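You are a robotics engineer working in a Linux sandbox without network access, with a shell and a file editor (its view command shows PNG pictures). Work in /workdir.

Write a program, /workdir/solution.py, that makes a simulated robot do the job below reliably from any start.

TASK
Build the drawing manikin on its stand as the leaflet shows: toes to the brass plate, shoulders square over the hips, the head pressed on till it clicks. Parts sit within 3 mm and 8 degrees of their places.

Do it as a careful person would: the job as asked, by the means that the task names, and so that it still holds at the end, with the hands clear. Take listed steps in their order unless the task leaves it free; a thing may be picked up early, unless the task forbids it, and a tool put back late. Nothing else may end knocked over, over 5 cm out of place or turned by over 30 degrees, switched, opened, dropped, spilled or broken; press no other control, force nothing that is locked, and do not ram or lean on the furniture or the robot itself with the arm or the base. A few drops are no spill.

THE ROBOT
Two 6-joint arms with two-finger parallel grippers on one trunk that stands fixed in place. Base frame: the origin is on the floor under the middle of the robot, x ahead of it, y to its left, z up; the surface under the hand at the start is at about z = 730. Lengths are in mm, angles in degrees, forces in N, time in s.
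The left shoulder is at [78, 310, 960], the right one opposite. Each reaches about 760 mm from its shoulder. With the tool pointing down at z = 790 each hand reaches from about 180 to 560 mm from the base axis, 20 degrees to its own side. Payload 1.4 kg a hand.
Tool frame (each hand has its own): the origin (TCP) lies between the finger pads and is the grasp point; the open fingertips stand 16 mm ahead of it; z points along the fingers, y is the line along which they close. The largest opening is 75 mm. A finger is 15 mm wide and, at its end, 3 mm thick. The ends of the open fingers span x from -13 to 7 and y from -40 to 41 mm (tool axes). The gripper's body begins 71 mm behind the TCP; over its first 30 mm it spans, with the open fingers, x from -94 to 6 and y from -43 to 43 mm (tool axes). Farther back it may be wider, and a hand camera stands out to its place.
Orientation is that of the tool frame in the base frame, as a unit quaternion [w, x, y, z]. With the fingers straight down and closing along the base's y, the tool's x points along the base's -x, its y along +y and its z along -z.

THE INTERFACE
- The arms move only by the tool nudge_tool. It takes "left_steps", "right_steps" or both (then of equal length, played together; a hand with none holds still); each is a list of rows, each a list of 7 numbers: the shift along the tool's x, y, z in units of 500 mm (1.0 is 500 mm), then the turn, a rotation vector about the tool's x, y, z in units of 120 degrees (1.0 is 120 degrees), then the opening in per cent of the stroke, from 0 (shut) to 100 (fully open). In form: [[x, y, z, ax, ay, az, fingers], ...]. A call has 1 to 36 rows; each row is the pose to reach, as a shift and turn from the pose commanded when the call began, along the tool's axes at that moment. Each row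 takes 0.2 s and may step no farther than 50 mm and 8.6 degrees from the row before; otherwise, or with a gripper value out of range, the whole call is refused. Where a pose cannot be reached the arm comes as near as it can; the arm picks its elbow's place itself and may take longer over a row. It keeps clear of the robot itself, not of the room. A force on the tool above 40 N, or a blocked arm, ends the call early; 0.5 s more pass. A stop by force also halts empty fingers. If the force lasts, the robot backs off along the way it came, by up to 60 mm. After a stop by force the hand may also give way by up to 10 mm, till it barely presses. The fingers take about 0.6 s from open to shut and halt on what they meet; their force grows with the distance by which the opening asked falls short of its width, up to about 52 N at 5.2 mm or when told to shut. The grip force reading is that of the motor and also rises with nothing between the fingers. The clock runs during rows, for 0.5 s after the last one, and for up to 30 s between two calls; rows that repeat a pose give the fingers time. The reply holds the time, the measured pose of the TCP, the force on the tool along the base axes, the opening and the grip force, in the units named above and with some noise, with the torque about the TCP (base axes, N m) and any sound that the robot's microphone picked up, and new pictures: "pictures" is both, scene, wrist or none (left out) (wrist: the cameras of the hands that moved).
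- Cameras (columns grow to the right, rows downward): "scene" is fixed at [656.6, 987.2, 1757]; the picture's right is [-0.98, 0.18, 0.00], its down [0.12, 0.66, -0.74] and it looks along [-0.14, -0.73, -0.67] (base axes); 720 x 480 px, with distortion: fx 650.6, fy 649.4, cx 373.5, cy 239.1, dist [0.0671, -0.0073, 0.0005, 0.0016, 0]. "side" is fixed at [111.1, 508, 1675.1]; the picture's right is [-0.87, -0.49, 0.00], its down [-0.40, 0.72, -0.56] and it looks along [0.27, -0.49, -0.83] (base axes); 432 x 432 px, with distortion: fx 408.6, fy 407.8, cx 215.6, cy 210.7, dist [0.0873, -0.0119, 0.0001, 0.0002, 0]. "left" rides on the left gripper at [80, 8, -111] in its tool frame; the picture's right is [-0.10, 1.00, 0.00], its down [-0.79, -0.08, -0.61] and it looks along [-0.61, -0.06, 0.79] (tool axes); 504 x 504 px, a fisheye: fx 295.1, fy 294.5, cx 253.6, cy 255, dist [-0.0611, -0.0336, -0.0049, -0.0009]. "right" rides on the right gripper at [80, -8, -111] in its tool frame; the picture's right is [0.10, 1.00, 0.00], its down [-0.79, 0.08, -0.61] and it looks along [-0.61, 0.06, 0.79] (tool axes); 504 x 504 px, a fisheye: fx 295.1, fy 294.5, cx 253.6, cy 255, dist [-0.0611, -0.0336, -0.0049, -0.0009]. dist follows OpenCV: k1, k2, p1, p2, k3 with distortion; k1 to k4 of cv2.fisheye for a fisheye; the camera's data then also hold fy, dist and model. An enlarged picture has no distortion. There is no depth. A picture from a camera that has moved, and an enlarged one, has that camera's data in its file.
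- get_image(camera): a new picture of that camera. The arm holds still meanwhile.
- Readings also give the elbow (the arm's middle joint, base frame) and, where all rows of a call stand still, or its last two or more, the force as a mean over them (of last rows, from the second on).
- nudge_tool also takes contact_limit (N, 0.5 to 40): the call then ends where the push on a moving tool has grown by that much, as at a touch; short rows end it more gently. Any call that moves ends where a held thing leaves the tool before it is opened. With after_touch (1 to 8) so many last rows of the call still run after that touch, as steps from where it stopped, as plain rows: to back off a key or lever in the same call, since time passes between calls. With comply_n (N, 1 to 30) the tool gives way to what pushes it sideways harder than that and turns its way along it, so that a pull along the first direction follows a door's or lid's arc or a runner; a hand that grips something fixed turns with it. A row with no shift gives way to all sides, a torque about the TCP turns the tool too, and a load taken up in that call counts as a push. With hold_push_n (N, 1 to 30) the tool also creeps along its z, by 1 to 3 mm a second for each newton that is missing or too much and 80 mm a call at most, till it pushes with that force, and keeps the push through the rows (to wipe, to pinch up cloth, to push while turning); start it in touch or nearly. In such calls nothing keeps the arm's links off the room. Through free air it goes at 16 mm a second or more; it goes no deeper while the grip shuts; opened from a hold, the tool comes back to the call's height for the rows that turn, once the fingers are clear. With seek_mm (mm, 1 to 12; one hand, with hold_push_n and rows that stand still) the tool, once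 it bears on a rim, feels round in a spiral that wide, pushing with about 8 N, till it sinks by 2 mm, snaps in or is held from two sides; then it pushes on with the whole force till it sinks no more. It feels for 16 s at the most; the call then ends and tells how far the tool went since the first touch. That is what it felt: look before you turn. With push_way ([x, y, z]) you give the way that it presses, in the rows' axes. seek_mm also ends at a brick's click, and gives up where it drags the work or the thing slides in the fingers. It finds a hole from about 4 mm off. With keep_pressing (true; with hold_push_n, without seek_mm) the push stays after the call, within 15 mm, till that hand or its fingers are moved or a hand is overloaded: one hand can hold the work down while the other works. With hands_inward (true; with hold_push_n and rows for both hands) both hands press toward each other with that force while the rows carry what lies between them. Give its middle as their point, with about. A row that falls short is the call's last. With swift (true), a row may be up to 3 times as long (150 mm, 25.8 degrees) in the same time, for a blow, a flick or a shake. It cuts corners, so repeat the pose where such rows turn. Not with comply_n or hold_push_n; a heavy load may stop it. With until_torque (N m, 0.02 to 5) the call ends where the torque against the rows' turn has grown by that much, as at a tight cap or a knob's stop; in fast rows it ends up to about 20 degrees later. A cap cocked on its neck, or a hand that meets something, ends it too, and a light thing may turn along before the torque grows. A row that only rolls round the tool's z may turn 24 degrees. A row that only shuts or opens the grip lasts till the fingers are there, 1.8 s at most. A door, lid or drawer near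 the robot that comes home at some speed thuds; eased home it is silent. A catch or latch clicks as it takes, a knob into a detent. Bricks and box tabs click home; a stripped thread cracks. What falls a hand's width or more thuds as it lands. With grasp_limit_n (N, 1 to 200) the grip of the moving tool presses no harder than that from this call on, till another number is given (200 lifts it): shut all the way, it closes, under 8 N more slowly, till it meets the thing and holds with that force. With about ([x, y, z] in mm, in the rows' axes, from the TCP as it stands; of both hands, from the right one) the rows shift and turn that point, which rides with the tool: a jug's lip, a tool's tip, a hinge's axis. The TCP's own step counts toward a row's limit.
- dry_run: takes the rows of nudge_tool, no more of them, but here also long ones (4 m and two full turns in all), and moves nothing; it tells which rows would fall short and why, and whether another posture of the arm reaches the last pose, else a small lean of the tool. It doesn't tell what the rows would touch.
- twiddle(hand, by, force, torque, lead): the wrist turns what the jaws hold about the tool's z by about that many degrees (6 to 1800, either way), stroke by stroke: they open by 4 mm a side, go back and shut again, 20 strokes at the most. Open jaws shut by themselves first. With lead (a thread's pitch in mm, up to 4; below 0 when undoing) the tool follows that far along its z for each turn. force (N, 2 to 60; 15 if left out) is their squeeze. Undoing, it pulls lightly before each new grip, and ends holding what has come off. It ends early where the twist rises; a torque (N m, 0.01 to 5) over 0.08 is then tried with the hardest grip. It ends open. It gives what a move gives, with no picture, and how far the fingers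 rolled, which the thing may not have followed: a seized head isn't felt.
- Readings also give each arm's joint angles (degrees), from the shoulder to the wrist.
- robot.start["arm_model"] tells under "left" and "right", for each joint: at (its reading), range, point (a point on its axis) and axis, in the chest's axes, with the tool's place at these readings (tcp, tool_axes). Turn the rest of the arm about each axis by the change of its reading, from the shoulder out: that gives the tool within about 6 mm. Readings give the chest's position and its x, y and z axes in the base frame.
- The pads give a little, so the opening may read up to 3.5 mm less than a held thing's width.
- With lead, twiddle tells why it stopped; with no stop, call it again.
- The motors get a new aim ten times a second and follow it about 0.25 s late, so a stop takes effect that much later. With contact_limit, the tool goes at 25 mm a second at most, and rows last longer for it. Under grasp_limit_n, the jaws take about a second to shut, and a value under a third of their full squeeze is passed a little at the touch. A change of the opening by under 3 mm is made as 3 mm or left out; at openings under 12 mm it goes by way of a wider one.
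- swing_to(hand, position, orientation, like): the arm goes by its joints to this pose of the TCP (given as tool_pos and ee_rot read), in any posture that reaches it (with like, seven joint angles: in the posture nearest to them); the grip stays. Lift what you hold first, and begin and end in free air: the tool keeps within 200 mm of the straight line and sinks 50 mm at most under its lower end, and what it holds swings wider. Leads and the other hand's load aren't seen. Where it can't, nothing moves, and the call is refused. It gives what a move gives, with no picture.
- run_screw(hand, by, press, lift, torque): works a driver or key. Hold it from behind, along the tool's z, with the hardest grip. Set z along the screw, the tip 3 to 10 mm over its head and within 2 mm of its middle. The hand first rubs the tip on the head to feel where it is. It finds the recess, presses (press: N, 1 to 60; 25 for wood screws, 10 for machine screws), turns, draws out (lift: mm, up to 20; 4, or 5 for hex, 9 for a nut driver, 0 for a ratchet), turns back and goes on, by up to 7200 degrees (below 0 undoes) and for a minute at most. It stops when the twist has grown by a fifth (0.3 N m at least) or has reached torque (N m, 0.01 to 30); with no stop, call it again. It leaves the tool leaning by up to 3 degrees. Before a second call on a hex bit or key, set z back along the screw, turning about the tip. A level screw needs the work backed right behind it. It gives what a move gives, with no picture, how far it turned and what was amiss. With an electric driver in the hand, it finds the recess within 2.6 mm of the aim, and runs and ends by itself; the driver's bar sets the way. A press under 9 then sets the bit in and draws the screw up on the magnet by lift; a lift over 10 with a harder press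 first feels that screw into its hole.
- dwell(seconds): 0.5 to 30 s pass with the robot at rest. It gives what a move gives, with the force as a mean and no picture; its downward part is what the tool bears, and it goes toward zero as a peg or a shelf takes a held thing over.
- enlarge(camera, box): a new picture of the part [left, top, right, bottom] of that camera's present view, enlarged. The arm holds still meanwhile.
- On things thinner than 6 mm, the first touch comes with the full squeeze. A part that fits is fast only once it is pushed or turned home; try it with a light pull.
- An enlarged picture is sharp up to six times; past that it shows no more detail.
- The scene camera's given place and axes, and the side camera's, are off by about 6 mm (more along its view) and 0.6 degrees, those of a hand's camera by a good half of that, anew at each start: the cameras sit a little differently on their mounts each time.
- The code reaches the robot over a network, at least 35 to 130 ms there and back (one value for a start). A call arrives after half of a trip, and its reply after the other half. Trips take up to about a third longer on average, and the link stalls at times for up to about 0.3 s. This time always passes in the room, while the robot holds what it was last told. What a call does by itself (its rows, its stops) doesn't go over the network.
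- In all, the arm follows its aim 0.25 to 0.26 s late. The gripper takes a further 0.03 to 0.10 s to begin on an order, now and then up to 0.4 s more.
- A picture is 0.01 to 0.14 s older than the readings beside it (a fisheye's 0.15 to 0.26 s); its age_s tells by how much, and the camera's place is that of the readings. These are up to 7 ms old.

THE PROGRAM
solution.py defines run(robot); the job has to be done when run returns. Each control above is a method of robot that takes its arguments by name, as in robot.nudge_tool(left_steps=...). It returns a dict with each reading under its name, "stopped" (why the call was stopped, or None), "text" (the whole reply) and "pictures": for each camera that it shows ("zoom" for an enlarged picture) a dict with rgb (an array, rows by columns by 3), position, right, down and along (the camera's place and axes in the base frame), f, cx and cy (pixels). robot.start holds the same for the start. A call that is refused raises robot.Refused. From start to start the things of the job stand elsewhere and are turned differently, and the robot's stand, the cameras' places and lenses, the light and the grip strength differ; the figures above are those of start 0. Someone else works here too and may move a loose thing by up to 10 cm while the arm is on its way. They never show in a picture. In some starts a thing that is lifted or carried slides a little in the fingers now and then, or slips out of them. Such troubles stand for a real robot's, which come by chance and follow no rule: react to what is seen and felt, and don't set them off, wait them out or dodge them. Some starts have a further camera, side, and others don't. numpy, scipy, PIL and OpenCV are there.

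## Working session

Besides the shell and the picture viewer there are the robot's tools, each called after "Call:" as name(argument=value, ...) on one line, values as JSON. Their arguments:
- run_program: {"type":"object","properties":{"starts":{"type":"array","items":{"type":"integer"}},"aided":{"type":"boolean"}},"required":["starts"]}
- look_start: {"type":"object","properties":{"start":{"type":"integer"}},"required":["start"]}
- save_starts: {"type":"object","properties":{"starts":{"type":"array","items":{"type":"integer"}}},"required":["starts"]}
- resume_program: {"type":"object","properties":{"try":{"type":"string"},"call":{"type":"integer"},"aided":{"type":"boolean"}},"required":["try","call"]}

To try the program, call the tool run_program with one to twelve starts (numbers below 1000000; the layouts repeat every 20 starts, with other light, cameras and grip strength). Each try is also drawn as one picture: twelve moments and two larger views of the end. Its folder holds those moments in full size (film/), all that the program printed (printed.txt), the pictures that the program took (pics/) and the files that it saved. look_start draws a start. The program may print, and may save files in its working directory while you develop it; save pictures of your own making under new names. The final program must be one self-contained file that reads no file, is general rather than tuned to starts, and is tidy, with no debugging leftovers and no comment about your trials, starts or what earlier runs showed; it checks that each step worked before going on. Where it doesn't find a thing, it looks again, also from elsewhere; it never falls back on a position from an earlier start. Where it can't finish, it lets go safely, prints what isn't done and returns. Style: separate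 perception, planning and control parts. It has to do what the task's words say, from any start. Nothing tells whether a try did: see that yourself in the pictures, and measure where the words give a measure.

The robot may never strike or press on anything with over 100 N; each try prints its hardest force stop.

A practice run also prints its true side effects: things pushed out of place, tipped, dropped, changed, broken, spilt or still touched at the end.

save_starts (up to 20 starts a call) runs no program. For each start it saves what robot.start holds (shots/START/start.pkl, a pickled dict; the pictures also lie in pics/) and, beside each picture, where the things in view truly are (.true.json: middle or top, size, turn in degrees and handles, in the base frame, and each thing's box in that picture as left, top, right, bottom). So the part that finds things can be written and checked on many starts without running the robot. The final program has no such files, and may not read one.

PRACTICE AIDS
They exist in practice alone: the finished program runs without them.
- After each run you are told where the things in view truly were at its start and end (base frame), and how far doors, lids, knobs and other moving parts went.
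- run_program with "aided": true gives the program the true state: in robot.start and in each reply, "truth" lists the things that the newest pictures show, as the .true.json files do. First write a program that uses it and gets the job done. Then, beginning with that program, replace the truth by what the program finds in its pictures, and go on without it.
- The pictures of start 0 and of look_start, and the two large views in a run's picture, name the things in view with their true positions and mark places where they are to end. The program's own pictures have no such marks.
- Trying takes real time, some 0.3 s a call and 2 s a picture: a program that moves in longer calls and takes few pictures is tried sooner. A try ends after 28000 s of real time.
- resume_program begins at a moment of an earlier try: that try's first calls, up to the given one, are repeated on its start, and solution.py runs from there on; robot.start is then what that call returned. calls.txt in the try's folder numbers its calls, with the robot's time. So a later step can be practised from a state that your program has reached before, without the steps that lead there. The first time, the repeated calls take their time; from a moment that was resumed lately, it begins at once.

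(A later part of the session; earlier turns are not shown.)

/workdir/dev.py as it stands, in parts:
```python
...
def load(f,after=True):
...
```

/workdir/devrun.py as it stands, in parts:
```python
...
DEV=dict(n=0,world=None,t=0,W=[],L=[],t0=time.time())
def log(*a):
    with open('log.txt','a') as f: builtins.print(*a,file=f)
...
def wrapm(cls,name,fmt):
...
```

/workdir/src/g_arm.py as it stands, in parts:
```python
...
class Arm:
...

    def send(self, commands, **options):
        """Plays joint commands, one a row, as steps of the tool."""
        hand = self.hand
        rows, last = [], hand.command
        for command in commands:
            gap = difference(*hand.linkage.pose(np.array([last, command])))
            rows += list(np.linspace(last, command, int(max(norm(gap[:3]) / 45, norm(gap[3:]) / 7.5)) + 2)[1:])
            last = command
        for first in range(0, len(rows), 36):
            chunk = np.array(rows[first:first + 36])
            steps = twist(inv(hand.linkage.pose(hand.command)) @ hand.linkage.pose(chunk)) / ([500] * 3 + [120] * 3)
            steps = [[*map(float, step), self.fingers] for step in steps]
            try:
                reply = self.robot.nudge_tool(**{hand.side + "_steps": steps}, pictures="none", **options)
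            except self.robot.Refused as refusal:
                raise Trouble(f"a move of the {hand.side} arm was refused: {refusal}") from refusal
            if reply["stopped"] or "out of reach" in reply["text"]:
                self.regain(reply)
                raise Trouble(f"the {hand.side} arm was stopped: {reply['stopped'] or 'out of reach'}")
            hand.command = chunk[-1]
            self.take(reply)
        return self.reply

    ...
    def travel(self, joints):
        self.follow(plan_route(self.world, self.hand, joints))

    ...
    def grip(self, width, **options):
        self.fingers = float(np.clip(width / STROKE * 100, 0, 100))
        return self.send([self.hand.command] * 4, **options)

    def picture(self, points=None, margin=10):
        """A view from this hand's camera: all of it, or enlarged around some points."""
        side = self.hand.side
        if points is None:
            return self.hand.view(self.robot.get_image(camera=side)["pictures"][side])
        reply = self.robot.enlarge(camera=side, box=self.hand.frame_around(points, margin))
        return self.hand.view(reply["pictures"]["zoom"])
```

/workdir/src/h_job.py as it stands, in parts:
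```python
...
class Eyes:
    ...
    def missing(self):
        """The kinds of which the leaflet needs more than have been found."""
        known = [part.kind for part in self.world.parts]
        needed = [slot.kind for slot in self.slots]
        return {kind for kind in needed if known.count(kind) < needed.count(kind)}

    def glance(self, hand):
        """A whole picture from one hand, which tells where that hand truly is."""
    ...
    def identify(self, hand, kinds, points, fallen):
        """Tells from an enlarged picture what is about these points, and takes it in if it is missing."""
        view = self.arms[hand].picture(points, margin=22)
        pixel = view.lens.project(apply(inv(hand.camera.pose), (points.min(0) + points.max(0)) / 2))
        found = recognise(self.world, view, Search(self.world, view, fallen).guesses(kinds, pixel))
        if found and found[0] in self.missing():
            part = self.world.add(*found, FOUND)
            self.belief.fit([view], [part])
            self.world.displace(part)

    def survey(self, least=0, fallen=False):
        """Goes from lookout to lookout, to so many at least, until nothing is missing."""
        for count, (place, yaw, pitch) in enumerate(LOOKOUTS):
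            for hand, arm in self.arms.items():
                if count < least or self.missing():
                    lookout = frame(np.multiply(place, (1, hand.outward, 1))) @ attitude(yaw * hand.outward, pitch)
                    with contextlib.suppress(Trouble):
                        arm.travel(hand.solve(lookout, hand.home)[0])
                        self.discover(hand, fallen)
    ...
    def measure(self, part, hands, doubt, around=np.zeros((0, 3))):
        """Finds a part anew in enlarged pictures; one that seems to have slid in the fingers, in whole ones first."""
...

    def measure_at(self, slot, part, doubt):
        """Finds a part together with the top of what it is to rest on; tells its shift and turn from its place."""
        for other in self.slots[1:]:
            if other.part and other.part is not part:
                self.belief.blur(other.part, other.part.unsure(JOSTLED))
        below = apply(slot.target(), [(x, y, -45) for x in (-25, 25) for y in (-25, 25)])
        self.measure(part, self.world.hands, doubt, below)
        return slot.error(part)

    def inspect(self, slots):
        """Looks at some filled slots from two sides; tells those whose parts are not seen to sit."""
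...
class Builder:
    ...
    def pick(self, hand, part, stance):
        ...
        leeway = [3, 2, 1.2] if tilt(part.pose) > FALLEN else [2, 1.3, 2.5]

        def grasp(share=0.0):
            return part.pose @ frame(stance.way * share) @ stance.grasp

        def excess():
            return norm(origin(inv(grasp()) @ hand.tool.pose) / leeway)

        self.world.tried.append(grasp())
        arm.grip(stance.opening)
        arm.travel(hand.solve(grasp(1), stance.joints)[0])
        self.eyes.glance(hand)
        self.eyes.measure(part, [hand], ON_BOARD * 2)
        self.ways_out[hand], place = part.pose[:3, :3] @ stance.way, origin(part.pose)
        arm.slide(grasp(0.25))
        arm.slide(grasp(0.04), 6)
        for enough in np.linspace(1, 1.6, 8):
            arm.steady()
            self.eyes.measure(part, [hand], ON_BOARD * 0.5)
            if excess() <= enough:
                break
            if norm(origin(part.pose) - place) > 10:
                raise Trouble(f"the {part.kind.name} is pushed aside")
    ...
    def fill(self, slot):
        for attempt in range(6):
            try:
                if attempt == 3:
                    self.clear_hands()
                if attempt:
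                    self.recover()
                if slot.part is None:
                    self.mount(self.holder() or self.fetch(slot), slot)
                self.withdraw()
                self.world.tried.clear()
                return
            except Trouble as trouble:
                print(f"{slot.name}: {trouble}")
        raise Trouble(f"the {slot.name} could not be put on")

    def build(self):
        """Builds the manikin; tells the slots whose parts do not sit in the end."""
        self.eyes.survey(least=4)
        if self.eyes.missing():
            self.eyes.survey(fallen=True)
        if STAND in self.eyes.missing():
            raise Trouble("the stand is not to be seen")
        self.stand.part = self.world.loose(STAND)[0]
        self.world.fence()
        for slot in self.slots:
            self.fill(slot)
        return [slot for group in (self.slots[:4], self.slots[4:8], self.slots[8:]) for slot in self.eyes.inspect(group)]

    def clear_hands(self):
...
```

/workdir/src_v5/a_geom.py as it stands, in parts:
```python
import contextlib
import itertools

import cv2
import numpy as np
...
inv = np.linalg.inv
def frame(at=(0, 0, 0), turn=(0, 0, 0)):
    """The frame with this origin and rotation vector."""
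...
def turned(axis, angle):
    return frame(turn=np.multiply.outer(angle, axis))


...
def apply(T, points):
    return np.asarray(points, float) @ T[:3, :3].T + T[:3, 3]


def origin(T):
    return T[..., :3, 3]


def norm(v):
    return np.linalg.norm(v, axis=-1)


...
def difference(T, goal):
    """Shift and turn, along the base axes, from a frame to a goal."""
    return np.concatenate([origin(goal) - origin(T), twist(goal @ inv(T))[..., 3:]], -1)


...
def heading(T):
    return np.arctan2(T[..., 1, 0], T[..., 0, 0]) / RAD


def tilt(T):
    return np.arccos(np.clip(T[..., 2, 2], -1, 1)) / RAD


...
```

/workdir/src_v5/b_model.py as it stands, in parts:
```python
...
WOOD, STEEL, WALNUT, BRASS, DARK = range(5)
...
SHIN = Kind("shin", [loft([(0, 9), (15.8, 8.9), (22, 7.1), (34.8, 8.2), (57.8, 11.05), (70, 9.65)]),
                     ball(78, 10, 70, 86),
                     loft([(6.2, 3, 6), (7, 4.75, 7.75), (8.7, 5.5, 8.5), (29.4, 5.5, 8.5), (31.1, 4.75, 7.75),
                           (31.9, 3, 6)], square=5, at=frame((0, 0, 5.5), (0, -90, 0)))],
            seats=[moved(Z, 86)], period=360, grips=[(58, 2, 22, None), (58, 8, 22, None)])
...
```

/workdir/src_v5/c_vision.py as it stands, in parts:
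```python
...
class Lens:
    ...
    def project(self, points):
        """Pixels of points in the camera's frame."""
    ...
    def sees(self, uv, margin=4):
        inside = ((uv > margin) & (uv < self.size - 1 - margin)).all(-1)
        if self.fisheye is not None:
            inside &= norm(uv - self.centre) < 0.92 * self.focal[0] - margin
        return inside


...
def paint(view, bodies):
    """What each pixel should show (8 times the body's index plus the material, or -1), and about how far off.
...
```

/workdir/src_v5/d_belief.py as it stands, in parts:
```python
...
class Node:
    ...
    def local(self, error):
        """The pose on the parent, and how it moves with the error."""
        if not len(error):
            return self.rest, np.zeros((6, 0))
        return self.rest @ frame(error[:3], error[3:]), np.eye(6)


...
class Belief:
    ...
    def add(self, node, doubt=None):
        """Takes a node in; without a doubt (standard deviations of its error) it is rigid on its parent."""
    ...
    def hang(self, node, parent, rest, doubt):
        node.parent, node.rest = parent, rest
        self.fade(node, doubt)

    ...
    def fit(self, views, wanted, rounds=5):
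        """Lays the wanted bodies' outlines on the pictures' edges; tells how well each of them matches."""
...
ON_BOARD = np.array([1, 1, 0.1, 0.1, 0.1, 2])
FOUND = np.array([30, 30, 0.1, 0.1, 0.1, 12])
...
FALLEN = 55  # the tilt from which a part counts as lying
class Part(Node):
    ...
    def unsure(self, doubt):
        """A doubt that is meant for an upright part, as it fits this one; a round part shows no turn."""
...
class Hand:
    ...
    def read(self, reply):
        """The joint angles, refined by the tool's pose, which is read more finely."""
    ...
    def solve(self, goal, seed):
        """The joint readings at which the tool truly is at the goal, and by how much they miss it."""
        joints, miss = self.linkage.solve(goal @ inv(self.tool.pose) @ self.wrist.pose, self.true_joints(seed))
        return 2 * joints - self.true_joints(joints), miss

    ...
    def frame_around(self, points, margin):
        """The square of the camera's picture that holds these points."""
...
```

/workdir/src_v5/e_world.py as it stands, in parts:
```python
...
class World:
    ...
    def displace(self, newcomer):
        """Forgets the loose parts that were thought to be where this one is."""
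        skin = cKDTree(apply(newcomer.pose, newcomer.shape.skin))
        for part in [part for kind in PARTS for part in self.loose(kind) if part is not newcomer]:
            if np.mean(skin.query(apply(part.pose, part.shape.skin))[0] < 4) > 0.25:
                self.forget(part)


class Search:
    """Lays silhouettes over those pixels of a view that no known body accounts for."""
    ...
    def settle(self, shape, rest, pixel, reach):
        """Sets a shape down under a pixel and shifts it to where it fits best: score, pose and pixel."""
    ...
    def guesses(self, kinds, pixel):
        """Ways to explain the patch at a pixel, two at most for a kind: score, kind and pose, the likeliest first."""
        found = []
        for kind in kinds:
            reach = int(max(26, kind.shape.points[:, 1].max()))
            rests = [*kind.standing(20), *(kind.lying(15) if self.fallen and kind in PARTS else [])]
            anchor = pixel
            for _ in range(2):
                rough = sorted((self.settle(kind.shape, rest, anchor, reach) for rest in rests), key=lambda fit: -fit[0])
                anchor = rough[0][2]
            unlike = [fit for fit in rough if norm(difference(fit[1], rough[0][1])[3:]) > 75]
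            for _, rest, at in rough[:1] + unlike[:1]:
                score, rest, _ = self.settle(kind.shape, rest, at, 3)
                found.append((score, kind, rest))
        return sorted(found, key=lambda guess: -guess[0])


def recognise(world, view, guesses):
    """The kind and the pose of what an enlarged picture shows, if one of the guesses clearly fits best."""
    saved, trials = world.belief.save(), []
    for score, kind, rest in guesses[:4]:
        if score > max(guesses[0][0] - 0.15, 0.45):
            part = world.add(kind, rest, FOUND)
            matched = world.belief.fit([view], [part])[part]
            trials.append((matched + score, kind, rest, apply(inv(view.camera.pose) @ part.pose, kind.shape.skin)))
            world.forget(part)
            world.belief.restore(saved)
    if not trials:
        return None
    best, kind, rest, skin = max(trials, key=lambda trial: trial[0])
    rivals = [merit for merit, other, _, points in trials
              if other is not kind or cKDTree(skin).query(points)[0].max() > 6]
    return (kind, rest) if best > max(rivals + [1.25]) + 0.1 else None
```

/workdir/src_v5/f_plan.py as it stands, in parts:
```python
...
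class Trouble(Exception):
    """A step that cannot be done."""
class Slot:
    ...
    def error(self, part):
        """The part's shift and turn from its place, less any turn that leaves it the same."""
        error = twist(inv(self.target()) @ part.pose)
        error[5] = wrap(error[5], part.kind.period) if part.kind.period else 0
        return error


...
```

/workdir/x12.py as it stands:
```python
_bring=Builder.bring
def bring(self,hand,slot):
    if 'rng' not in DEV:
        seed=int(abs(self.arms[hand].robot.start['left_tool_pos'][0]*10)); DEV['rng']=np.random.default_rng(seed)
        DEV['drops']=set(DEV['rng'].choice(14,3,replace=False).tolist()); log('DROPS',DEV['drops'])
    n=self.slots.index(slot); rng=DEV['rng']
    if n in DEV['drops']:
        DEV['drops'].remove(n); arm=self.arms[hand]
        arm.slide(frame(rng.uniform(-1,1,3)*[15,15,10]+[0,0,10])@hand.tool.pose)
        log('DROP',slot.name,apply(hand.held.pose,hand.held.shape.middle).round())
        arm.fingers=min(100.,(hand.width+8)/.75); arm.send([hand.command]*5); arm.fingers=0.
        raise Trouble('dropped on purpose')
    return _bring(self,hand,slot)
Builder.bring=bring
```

```bash
cd /workdir && python3 - <<'E'
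def sub(f,old,new):
    s=open(f).read(); assert s.count(old)==1,(f,old,s.count(old)); open(f,'w').write(s.replace(old,new))
sub('src/d_belief.py','''        return self.rest @ frame(error[:3], error[3:]), np.eye(6)
''','''        T = frame(error[:3], error[3:])
        return self.rest @ T, np.kron(np.eye(2), T[:3, :3].T)
''')
sub('src/a_geom.py','''import itertools
''','''import itertools
from types import SimpleNamespace
''')
s=open('src/e_world.py').read()
s+='''

def best_pose(world, view, part, poses):
    """That pose in which the part best accounts for the wood in a view; the first, unless one is clearly better."""
    others = [body for body in world.belief.bodies if body is not part]
    errors = np.zeros(len(poses))
    for i, pose in enumerate(poses):
        labels = paint(view, others + [SimpleNamespace(shape=part.shape, pose=pose)])[0]
        errors[i] = np.abs(view.looks[WOOD] - (labels % 8 == WOOD)).sum()
    errors[0] -= 0.04 * np.count_nonzero(paint(view, [part])[0] >= 0)
    return errors.argmin()
'''
s=s.replace('def best_pose(world, view, part, poses):\n    """That pose in which the part best accounts for the wood in a view; the first, unless one is clearly better."""',
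 'def best_pose(world, view, part, poses):\n    """The index of the pose in which the part best accounts for the wood in a view; 0 unless it is clearly beaten."""')
open('src/e_world.py','w').write(s)
sub('src/h_job.py','''        """Tells from an enlarged picture what is about these points, and takes it in if it is missing."""
        view = self.arms[hand].picture(points, margin=22)
        pixel = view.lens.project(apply(inv(hand.camera.pose), (points.min(0) + points.max(0)) / 2))
        found = recognise(self.world, view, Search(self.world, view, fallen).guesses(kinds, pixel))
        if found and found[0] in self.missing():
            part = self.world.add(*found, FOUND)
            self.belief.fit([view], [part])
            self.world.displace(part)
''','''        """Tells from an enlarged picture what is about these points, and takes it in if it is missing.

        What turns out to lie at the picture's edge is looked at once more.
        """
        for _ in range(2):
            view = self.arms[hand].picture(points, margin=22)
            pixel = view.lens.project(apply(inv(hand.camera.pose), (points.min(0) + points.max(0)) / 2))
            kind, rest = recognise(self.world, view, Search(self.world, view, fallen).guesses(kinds, pixel))
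            if kind not in self.missing():
                return
            points = apply(self.world.board.pose @ rest, kind.shape.points)
            if view.lens.sees(view.lens.project(apply(inv(hand.camera.pose), points)), 45).all():
                break
        part = self.world.add(kind, rest, FOUND)
        self.belief.fit([view], [part])
        self.world.displace(part)
''')
sub('src/e_world.py','''    if not trials:
        return None
''','''    if not trials:
        return None, None
''')
sub('src/e_world.py','''+ 0.1 else None
''','''+ 0.1 else (None, None)
''')
sub('src/h_job.py','''    def measure_at(self, slot, part, doubt):
''','''    def examine(self, hand, part):
        """Finds a loose part from close by, and makes sure of its turn about its axis if it stands upright."""
        self.glance(hand)
        self.measure(part, [hand], ON_BOARD * 2)
        if part.kind.period and tilt(part.pose) < FALLEN:
            poses, board = part.pose @ turned(Z, np.arange(0, part.kind.period, 10)), self.world.board
            view = self.arms[hand].picture(np.concatenate([apply(pose, part.shape.points) for pose in poses]))
            if index := best_pose(self.world, view, part, poses):
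                self.belief.hang(part, board, inv(board.pose) @ poses[index], part.unsure(ON_BOARD * 3))
                self.measure(part, [hand], ON_BOARD)

    def measure_at(self, slot, part, doubt):
''')
sub('src/h_job.py','''        self.world.tried.append(grasp())
        arm.grip(stance.opening)
        arm.travel(hand.solve(grasp(1), stance.joints)[0])
        self.eyes.glance(hand)
        self.eyes.measure(part, [hand], ON_BOARD * 2)
        self.ways_out[hand], place = part.pose[:3, :3] @ stance.way, origin(part.pose)
''','''        planned = part.pose
        self.world.tried.append(grasp())
        arm.grip(stance.opening)
        arm.travel(hand.solve(grasp(1), stance.joints)[0])
        self.eyes.examine(hand, part)
        if norm(difference(planned, part.pose)) > 18:
            self.part = None
            raise Trouble(f"the {part.kind.name} has to be taken otherwise than planned")
        self.ways_out[hand], place = part.pose[:3, :3] @ stance.way, origin(part.pose)
''')
E
cat > t35.py <<'E'
exec(open('dev.py').read())
W,V,_=load('runs/035_start39/d/027.pkl'); p=[p for p in W.parts if p.kind is SHIN][0]
t=time.time(); poses=p.pose@turned(Z,np.arange(0,360,10)); i=best_pose(W,V[0],p,poses); print(i,time.time()-t)
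b=W.board; W.belief.hang(p,b,inv(b.pose)@poses[i],p.unsure(ON_BOARD*3)); print(W.belief.fit(V,W.parts)[p],origin(p.pose),heading(p.pose),best_pose(W,V[0],p,p.pose@turned(Z,np.arange(0,360,10))))
E
OMP_NUM_THREADS=1 python3 t35.py; ls shots | head -30; grep -l "recognise\|discover" t*.py
```

```text
19 0.10255289077758789
1.0 [550.28 157.82 744.08] 3.7723251941543228 0
0
1
10
11
12
13
14
15
16
17
18
19
2
3
4
5
6
7
8
9
t15.py
```

```bash
cd /workdir && cat > t36.py <<'E'
import re,glob,ast,sys,numpy as np
P=[('shin',555,136),('thigh',555,199),('upper arm',455,136),('forearm',455,201),('hand',455,266),('hips',555,276),('waist',373,171),('shin',555,-94),('thigh',555,-157),('upper arm',455,-94),('forearm',455,-159),('hand',455,-224),('chest',555,-264),('head',373,-129),('stand',520,21)]
per=dict(shin=360,stand=360,hand=180,hips=180,chest=180)
for pat in sys.argv[1:]:
  for d in sorted(glob.glob(f'runs/{pat}_start*')):
    T=open(d+'/log.txt').read(); l=[x for x in T.splitlines() if x.startswith('  survey')][0]
    parts=ast.literal_eval(l[l.index('[(') :]); bad=[]; A=[];B=[]
    for k,x,y,h in parts:
        q=min([p for p in P if p[0]==k],key=lambda p:np.hypot(p[1]-x,p[2]-y)); A.append(complex(x,y)); B.append(complex(q[1],q[2]))
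    A,B=np.array(A),np.array(B); a,b=A-A.mean(),B-B.mean(); r=(a*b.conj()).sum(); r/=abs(r); e=abs(a-r*b); rot=np.degrees(np.angle(r))
    yaw=[(k,round((h-rot+per[k]/2)%per[k]-per[k]/2)) for k,x,y,h in parts if k in per]
    print(d[5:],len(parts),'max res',e.max().round(1),parts[e.argmax()][0],[y for y in yaw if abs(y[1])>3],'t',l.split()[1],end=' | ')
  print()
E
python3 t36.py 026 033 035
```

```text
026_start19 15 max res 1.6 thigh [] t t=53.0 | 026_start20 15 max res 1.2 thigh [] t t=50.1 | 026_start21 15 max res 0.9 upper arm [] t t=50.2 | 026_start22 15 max res 1.2 upper arm [] t t=49.5 | 026_start23 15 max res 1.4 shin [] t t=50.8 | 026_start24 15 max res 1.1 shin [] t t=48.2 | 026_start25 15 max res 1.3 hips [] t t=51.7 | 026_start26 15 max res 0.9 thigh [] t t=53.2 | 026_start27 15 max res 0.9 upper arm [] t t=52.2 | 026_start28 15 max res 1.4 upper arm [] t t=50.2 | 026_start29 15 max res 0.7 shin [] t t=49.3 | 026_start30 15 max res 1.5 thigh [] t t=49.2 | 
033_start0 15 max res 1.4 forearm [] t t=51.3 | 033_start1 15 max res 1.1 shin [] t t=52.0 | 033_start10 15 max res 0.9 shin [] t t=51.6 | 033_start11 15 max res 1.4 thigh [] t t=52.1 | 033_start2 15 max res 1.0 chest [] t t=52.6 | 033_start3 15 max res 1.4 shin [] t t=48.5 | 033_start4 15 max res 1.1 shin [] t t=48.9 | 033_start5 15 max res 1.0 thigh [] t t=55.5 | 033_start6 15 max res 1.1 thigh [] t t=55.5 | 033_start7 15 max res 1.3 shin [] t t=50.5 | 033_start8 15 max res 1.5 upper arm [] t t=52.4 | 033_start9 15 max res 0.9 hips [] t t=54.2 | 
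035_start31 15 max res 1.4 hips [] t t=46.9 | 035_start32 15 max res 1.0 shin [] t t=43.9 | 035_start33 15 max res 0.8 shin [] t t=44.6 | 035_start34 15 max res 1.3 hips [] t t=44.3 | 035_start35 15 max res 1.2 shin [] t t=47.2 | 035_start36 15 max res 1.0 stand [] t t=46.0 | 035_start37 15 max res 1.1 stand [] t t=45.6 | 035_start38 15 max res 0.9 shin [] t t=45.9 | 035_start39 15 max res 5.0 shin [('shin', 172)] t t=48.4 | 035_start40 15 max res 1.0 hand [] t t=46.8 | 035_start41 15 max res 1.0 shin [] t t=46.3 | 035_start42 15 max res 1.2 hips [] t t=44.4 | 
```

```bash
cd /workdir && python3 - <<'E'
def sub(f,old,new):
    s=open(f).read(); assert s.count(old)==1,(f,old,s.count(old)); open(f,'w').write(s.replace(old,new))
sub('src/g_arm.py','''    def send(self, commands, **options):
''','''    def ask(self, control, **arguments):
        try:
            return control(**arguments)
        except self.robot.Refused as refusal:
            raise Trouble(f"a call for the {self.hand.side} arm was refused: {refusal}") from refusal

    def send(self, commands, **options):
''')
sub('src/g_arm.py','''            try:
                reply = self.robot.nudge_tool(**{hand.side + "_steps": steps}, pictures="none", **options)
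            except self.robot.Refused as refusal:
                raise Trouble(f"a move of the {hand.side} arm was refused: {refusal}") from refusal
''','''            reply = self.ask(self.robot.nudge_tool, **{hand.side + "_steps": steps}, pictures="none", **options)
''')
sub('src/g_arm.py','''            return self.hand.view(self.robot.get_image(camera=side)["pictures"][side])
        reply = self.robot.enlarge(camera=side, box=self.hand.frame_around(points, margin))
''','''            return self.hand.view(self.ask(self.robot.get_image, camera=side)["pictures"][side])
        reply = self.ask(self.robot.enlarge, camera=side, box=self.hand.frame_around(points, margin))
''')
sub('src/h_job.py','''        for attempt in range(6):
            try:
                if attempt == 3:
''','''        """Gets a part into the slot. Where that fails time and again, it begins afresh with empty hands."""
        for attempt in range(8):
            try:
                if attempt in (3, 6):
''')
s=open('src/a_geom.py').read()
s='''"""Builds the drawing manikin on its stand.

The hands' cameras lay the outlines of known shapes on their pictures, and one filter keeps the poses of the parts
and the errors of arms and cameras. For each place in the manikin one hand fetches the part and sets it on its pin,
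while the other watches from the side. Every step is checked, and tried again if it has not worked.
"""

'''+s
open('src/a_geom.py','w').write(s)
E
cat src/*.py > final.py; awk 'length>120{print FILENAME": "FNR": "length}' src/*.py; python3 -m pyflakes final.py 2>&1 | head; cat >> devrun.py <<'E'
wrapm(Eyes,'examine',lambda s,r,h,p:(p.kind.name,origin(p.pose).round(),round(heading(p.pose)),round(DEV['m'][p],2)))
E
./build.sh x12.py
```

```text
src/e_world.py: 109: 121
src/h_job.py: 422: 121
python3.13: No module named pyflakes
```

```bash
cd /workdir && python3 - <<'E'
def sub(f,old,new):
    s=open(f).read(); assert s.count(old)==1,(f,old,s.count(old)); open(f,'w').write(s.replace(old,new))
sub('src/e_world.py','''                rough = sorted((self.settle(kind.shape, rest, anchor, reach) for rest in rests), key=lambda fit: -fit[0])
''','''                rough = [self.settle(kind.shape, rest, anchor, reach) for rest in rests]
                rough.sort(key=lambda fit: -fit[0])
''')
sub('src/h_job.py','''        return [slot for group in (self.slots[:4], self.slots[4:8], self.slots[8:]) for slot in self.eyes.inspect(group)]
''','''        legs, trunk, arms = self.slots[:4], self.slots[4:8], self.slots[8:]
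        return self.eyes.inspect(legs) + self.eyes.inspect(trunk) + self.eyes.inspect(arms)
''')
E
cat src/*.py > final.py; awk 'length>120{print FILENAME": "FNR": "length}' src/*.py
cat > lint.py <<'E'
import ast,re,collections
src=open('final.py').read(); tree=ast.parse(src)
words=collections.Counter(re.findall(r'[A-Za-z_]\w*',src))
for n in ast.walk(tree):
    if isinstance(n,(ast.FunctionDef,ast.ClassDef)) and words[n.name]<2 and n.name!='run': print('unused def',n.name)
    if isinstance(n,ast.Name) and isinstance(n.ctx,ast.Store) and words[n.id]<2: print('unused name',n.id,n.lineno)
    if isinstance(n,ast.Attribute) and isinstance(n.ctx,ast.Store) and words[n.attr]<2: print('unused attr',n.attr,n.lineno)
    if isinstance(n,ast.FunctionDef):
        loads={x.id for x in ast.walk(n) if isinstance(x,ast.Name) and isinstance(x.ctx,ast.Load)}
        for x in [a.arg for a in n.args.args]+[x.id for x in ast.walk(n) if isinstance(x,ast.Name) and isinstance(x.ctx,ast.Store)]:
            if x not in loads and x not in('self','_'): print('unused local',n.name,x)
E
python3 lint.py; ./build.sh x12.py; rm -rf runs/01[0-9]_start*/d runs/02[0-5]_start*/d
```

```text
unused def heading
```

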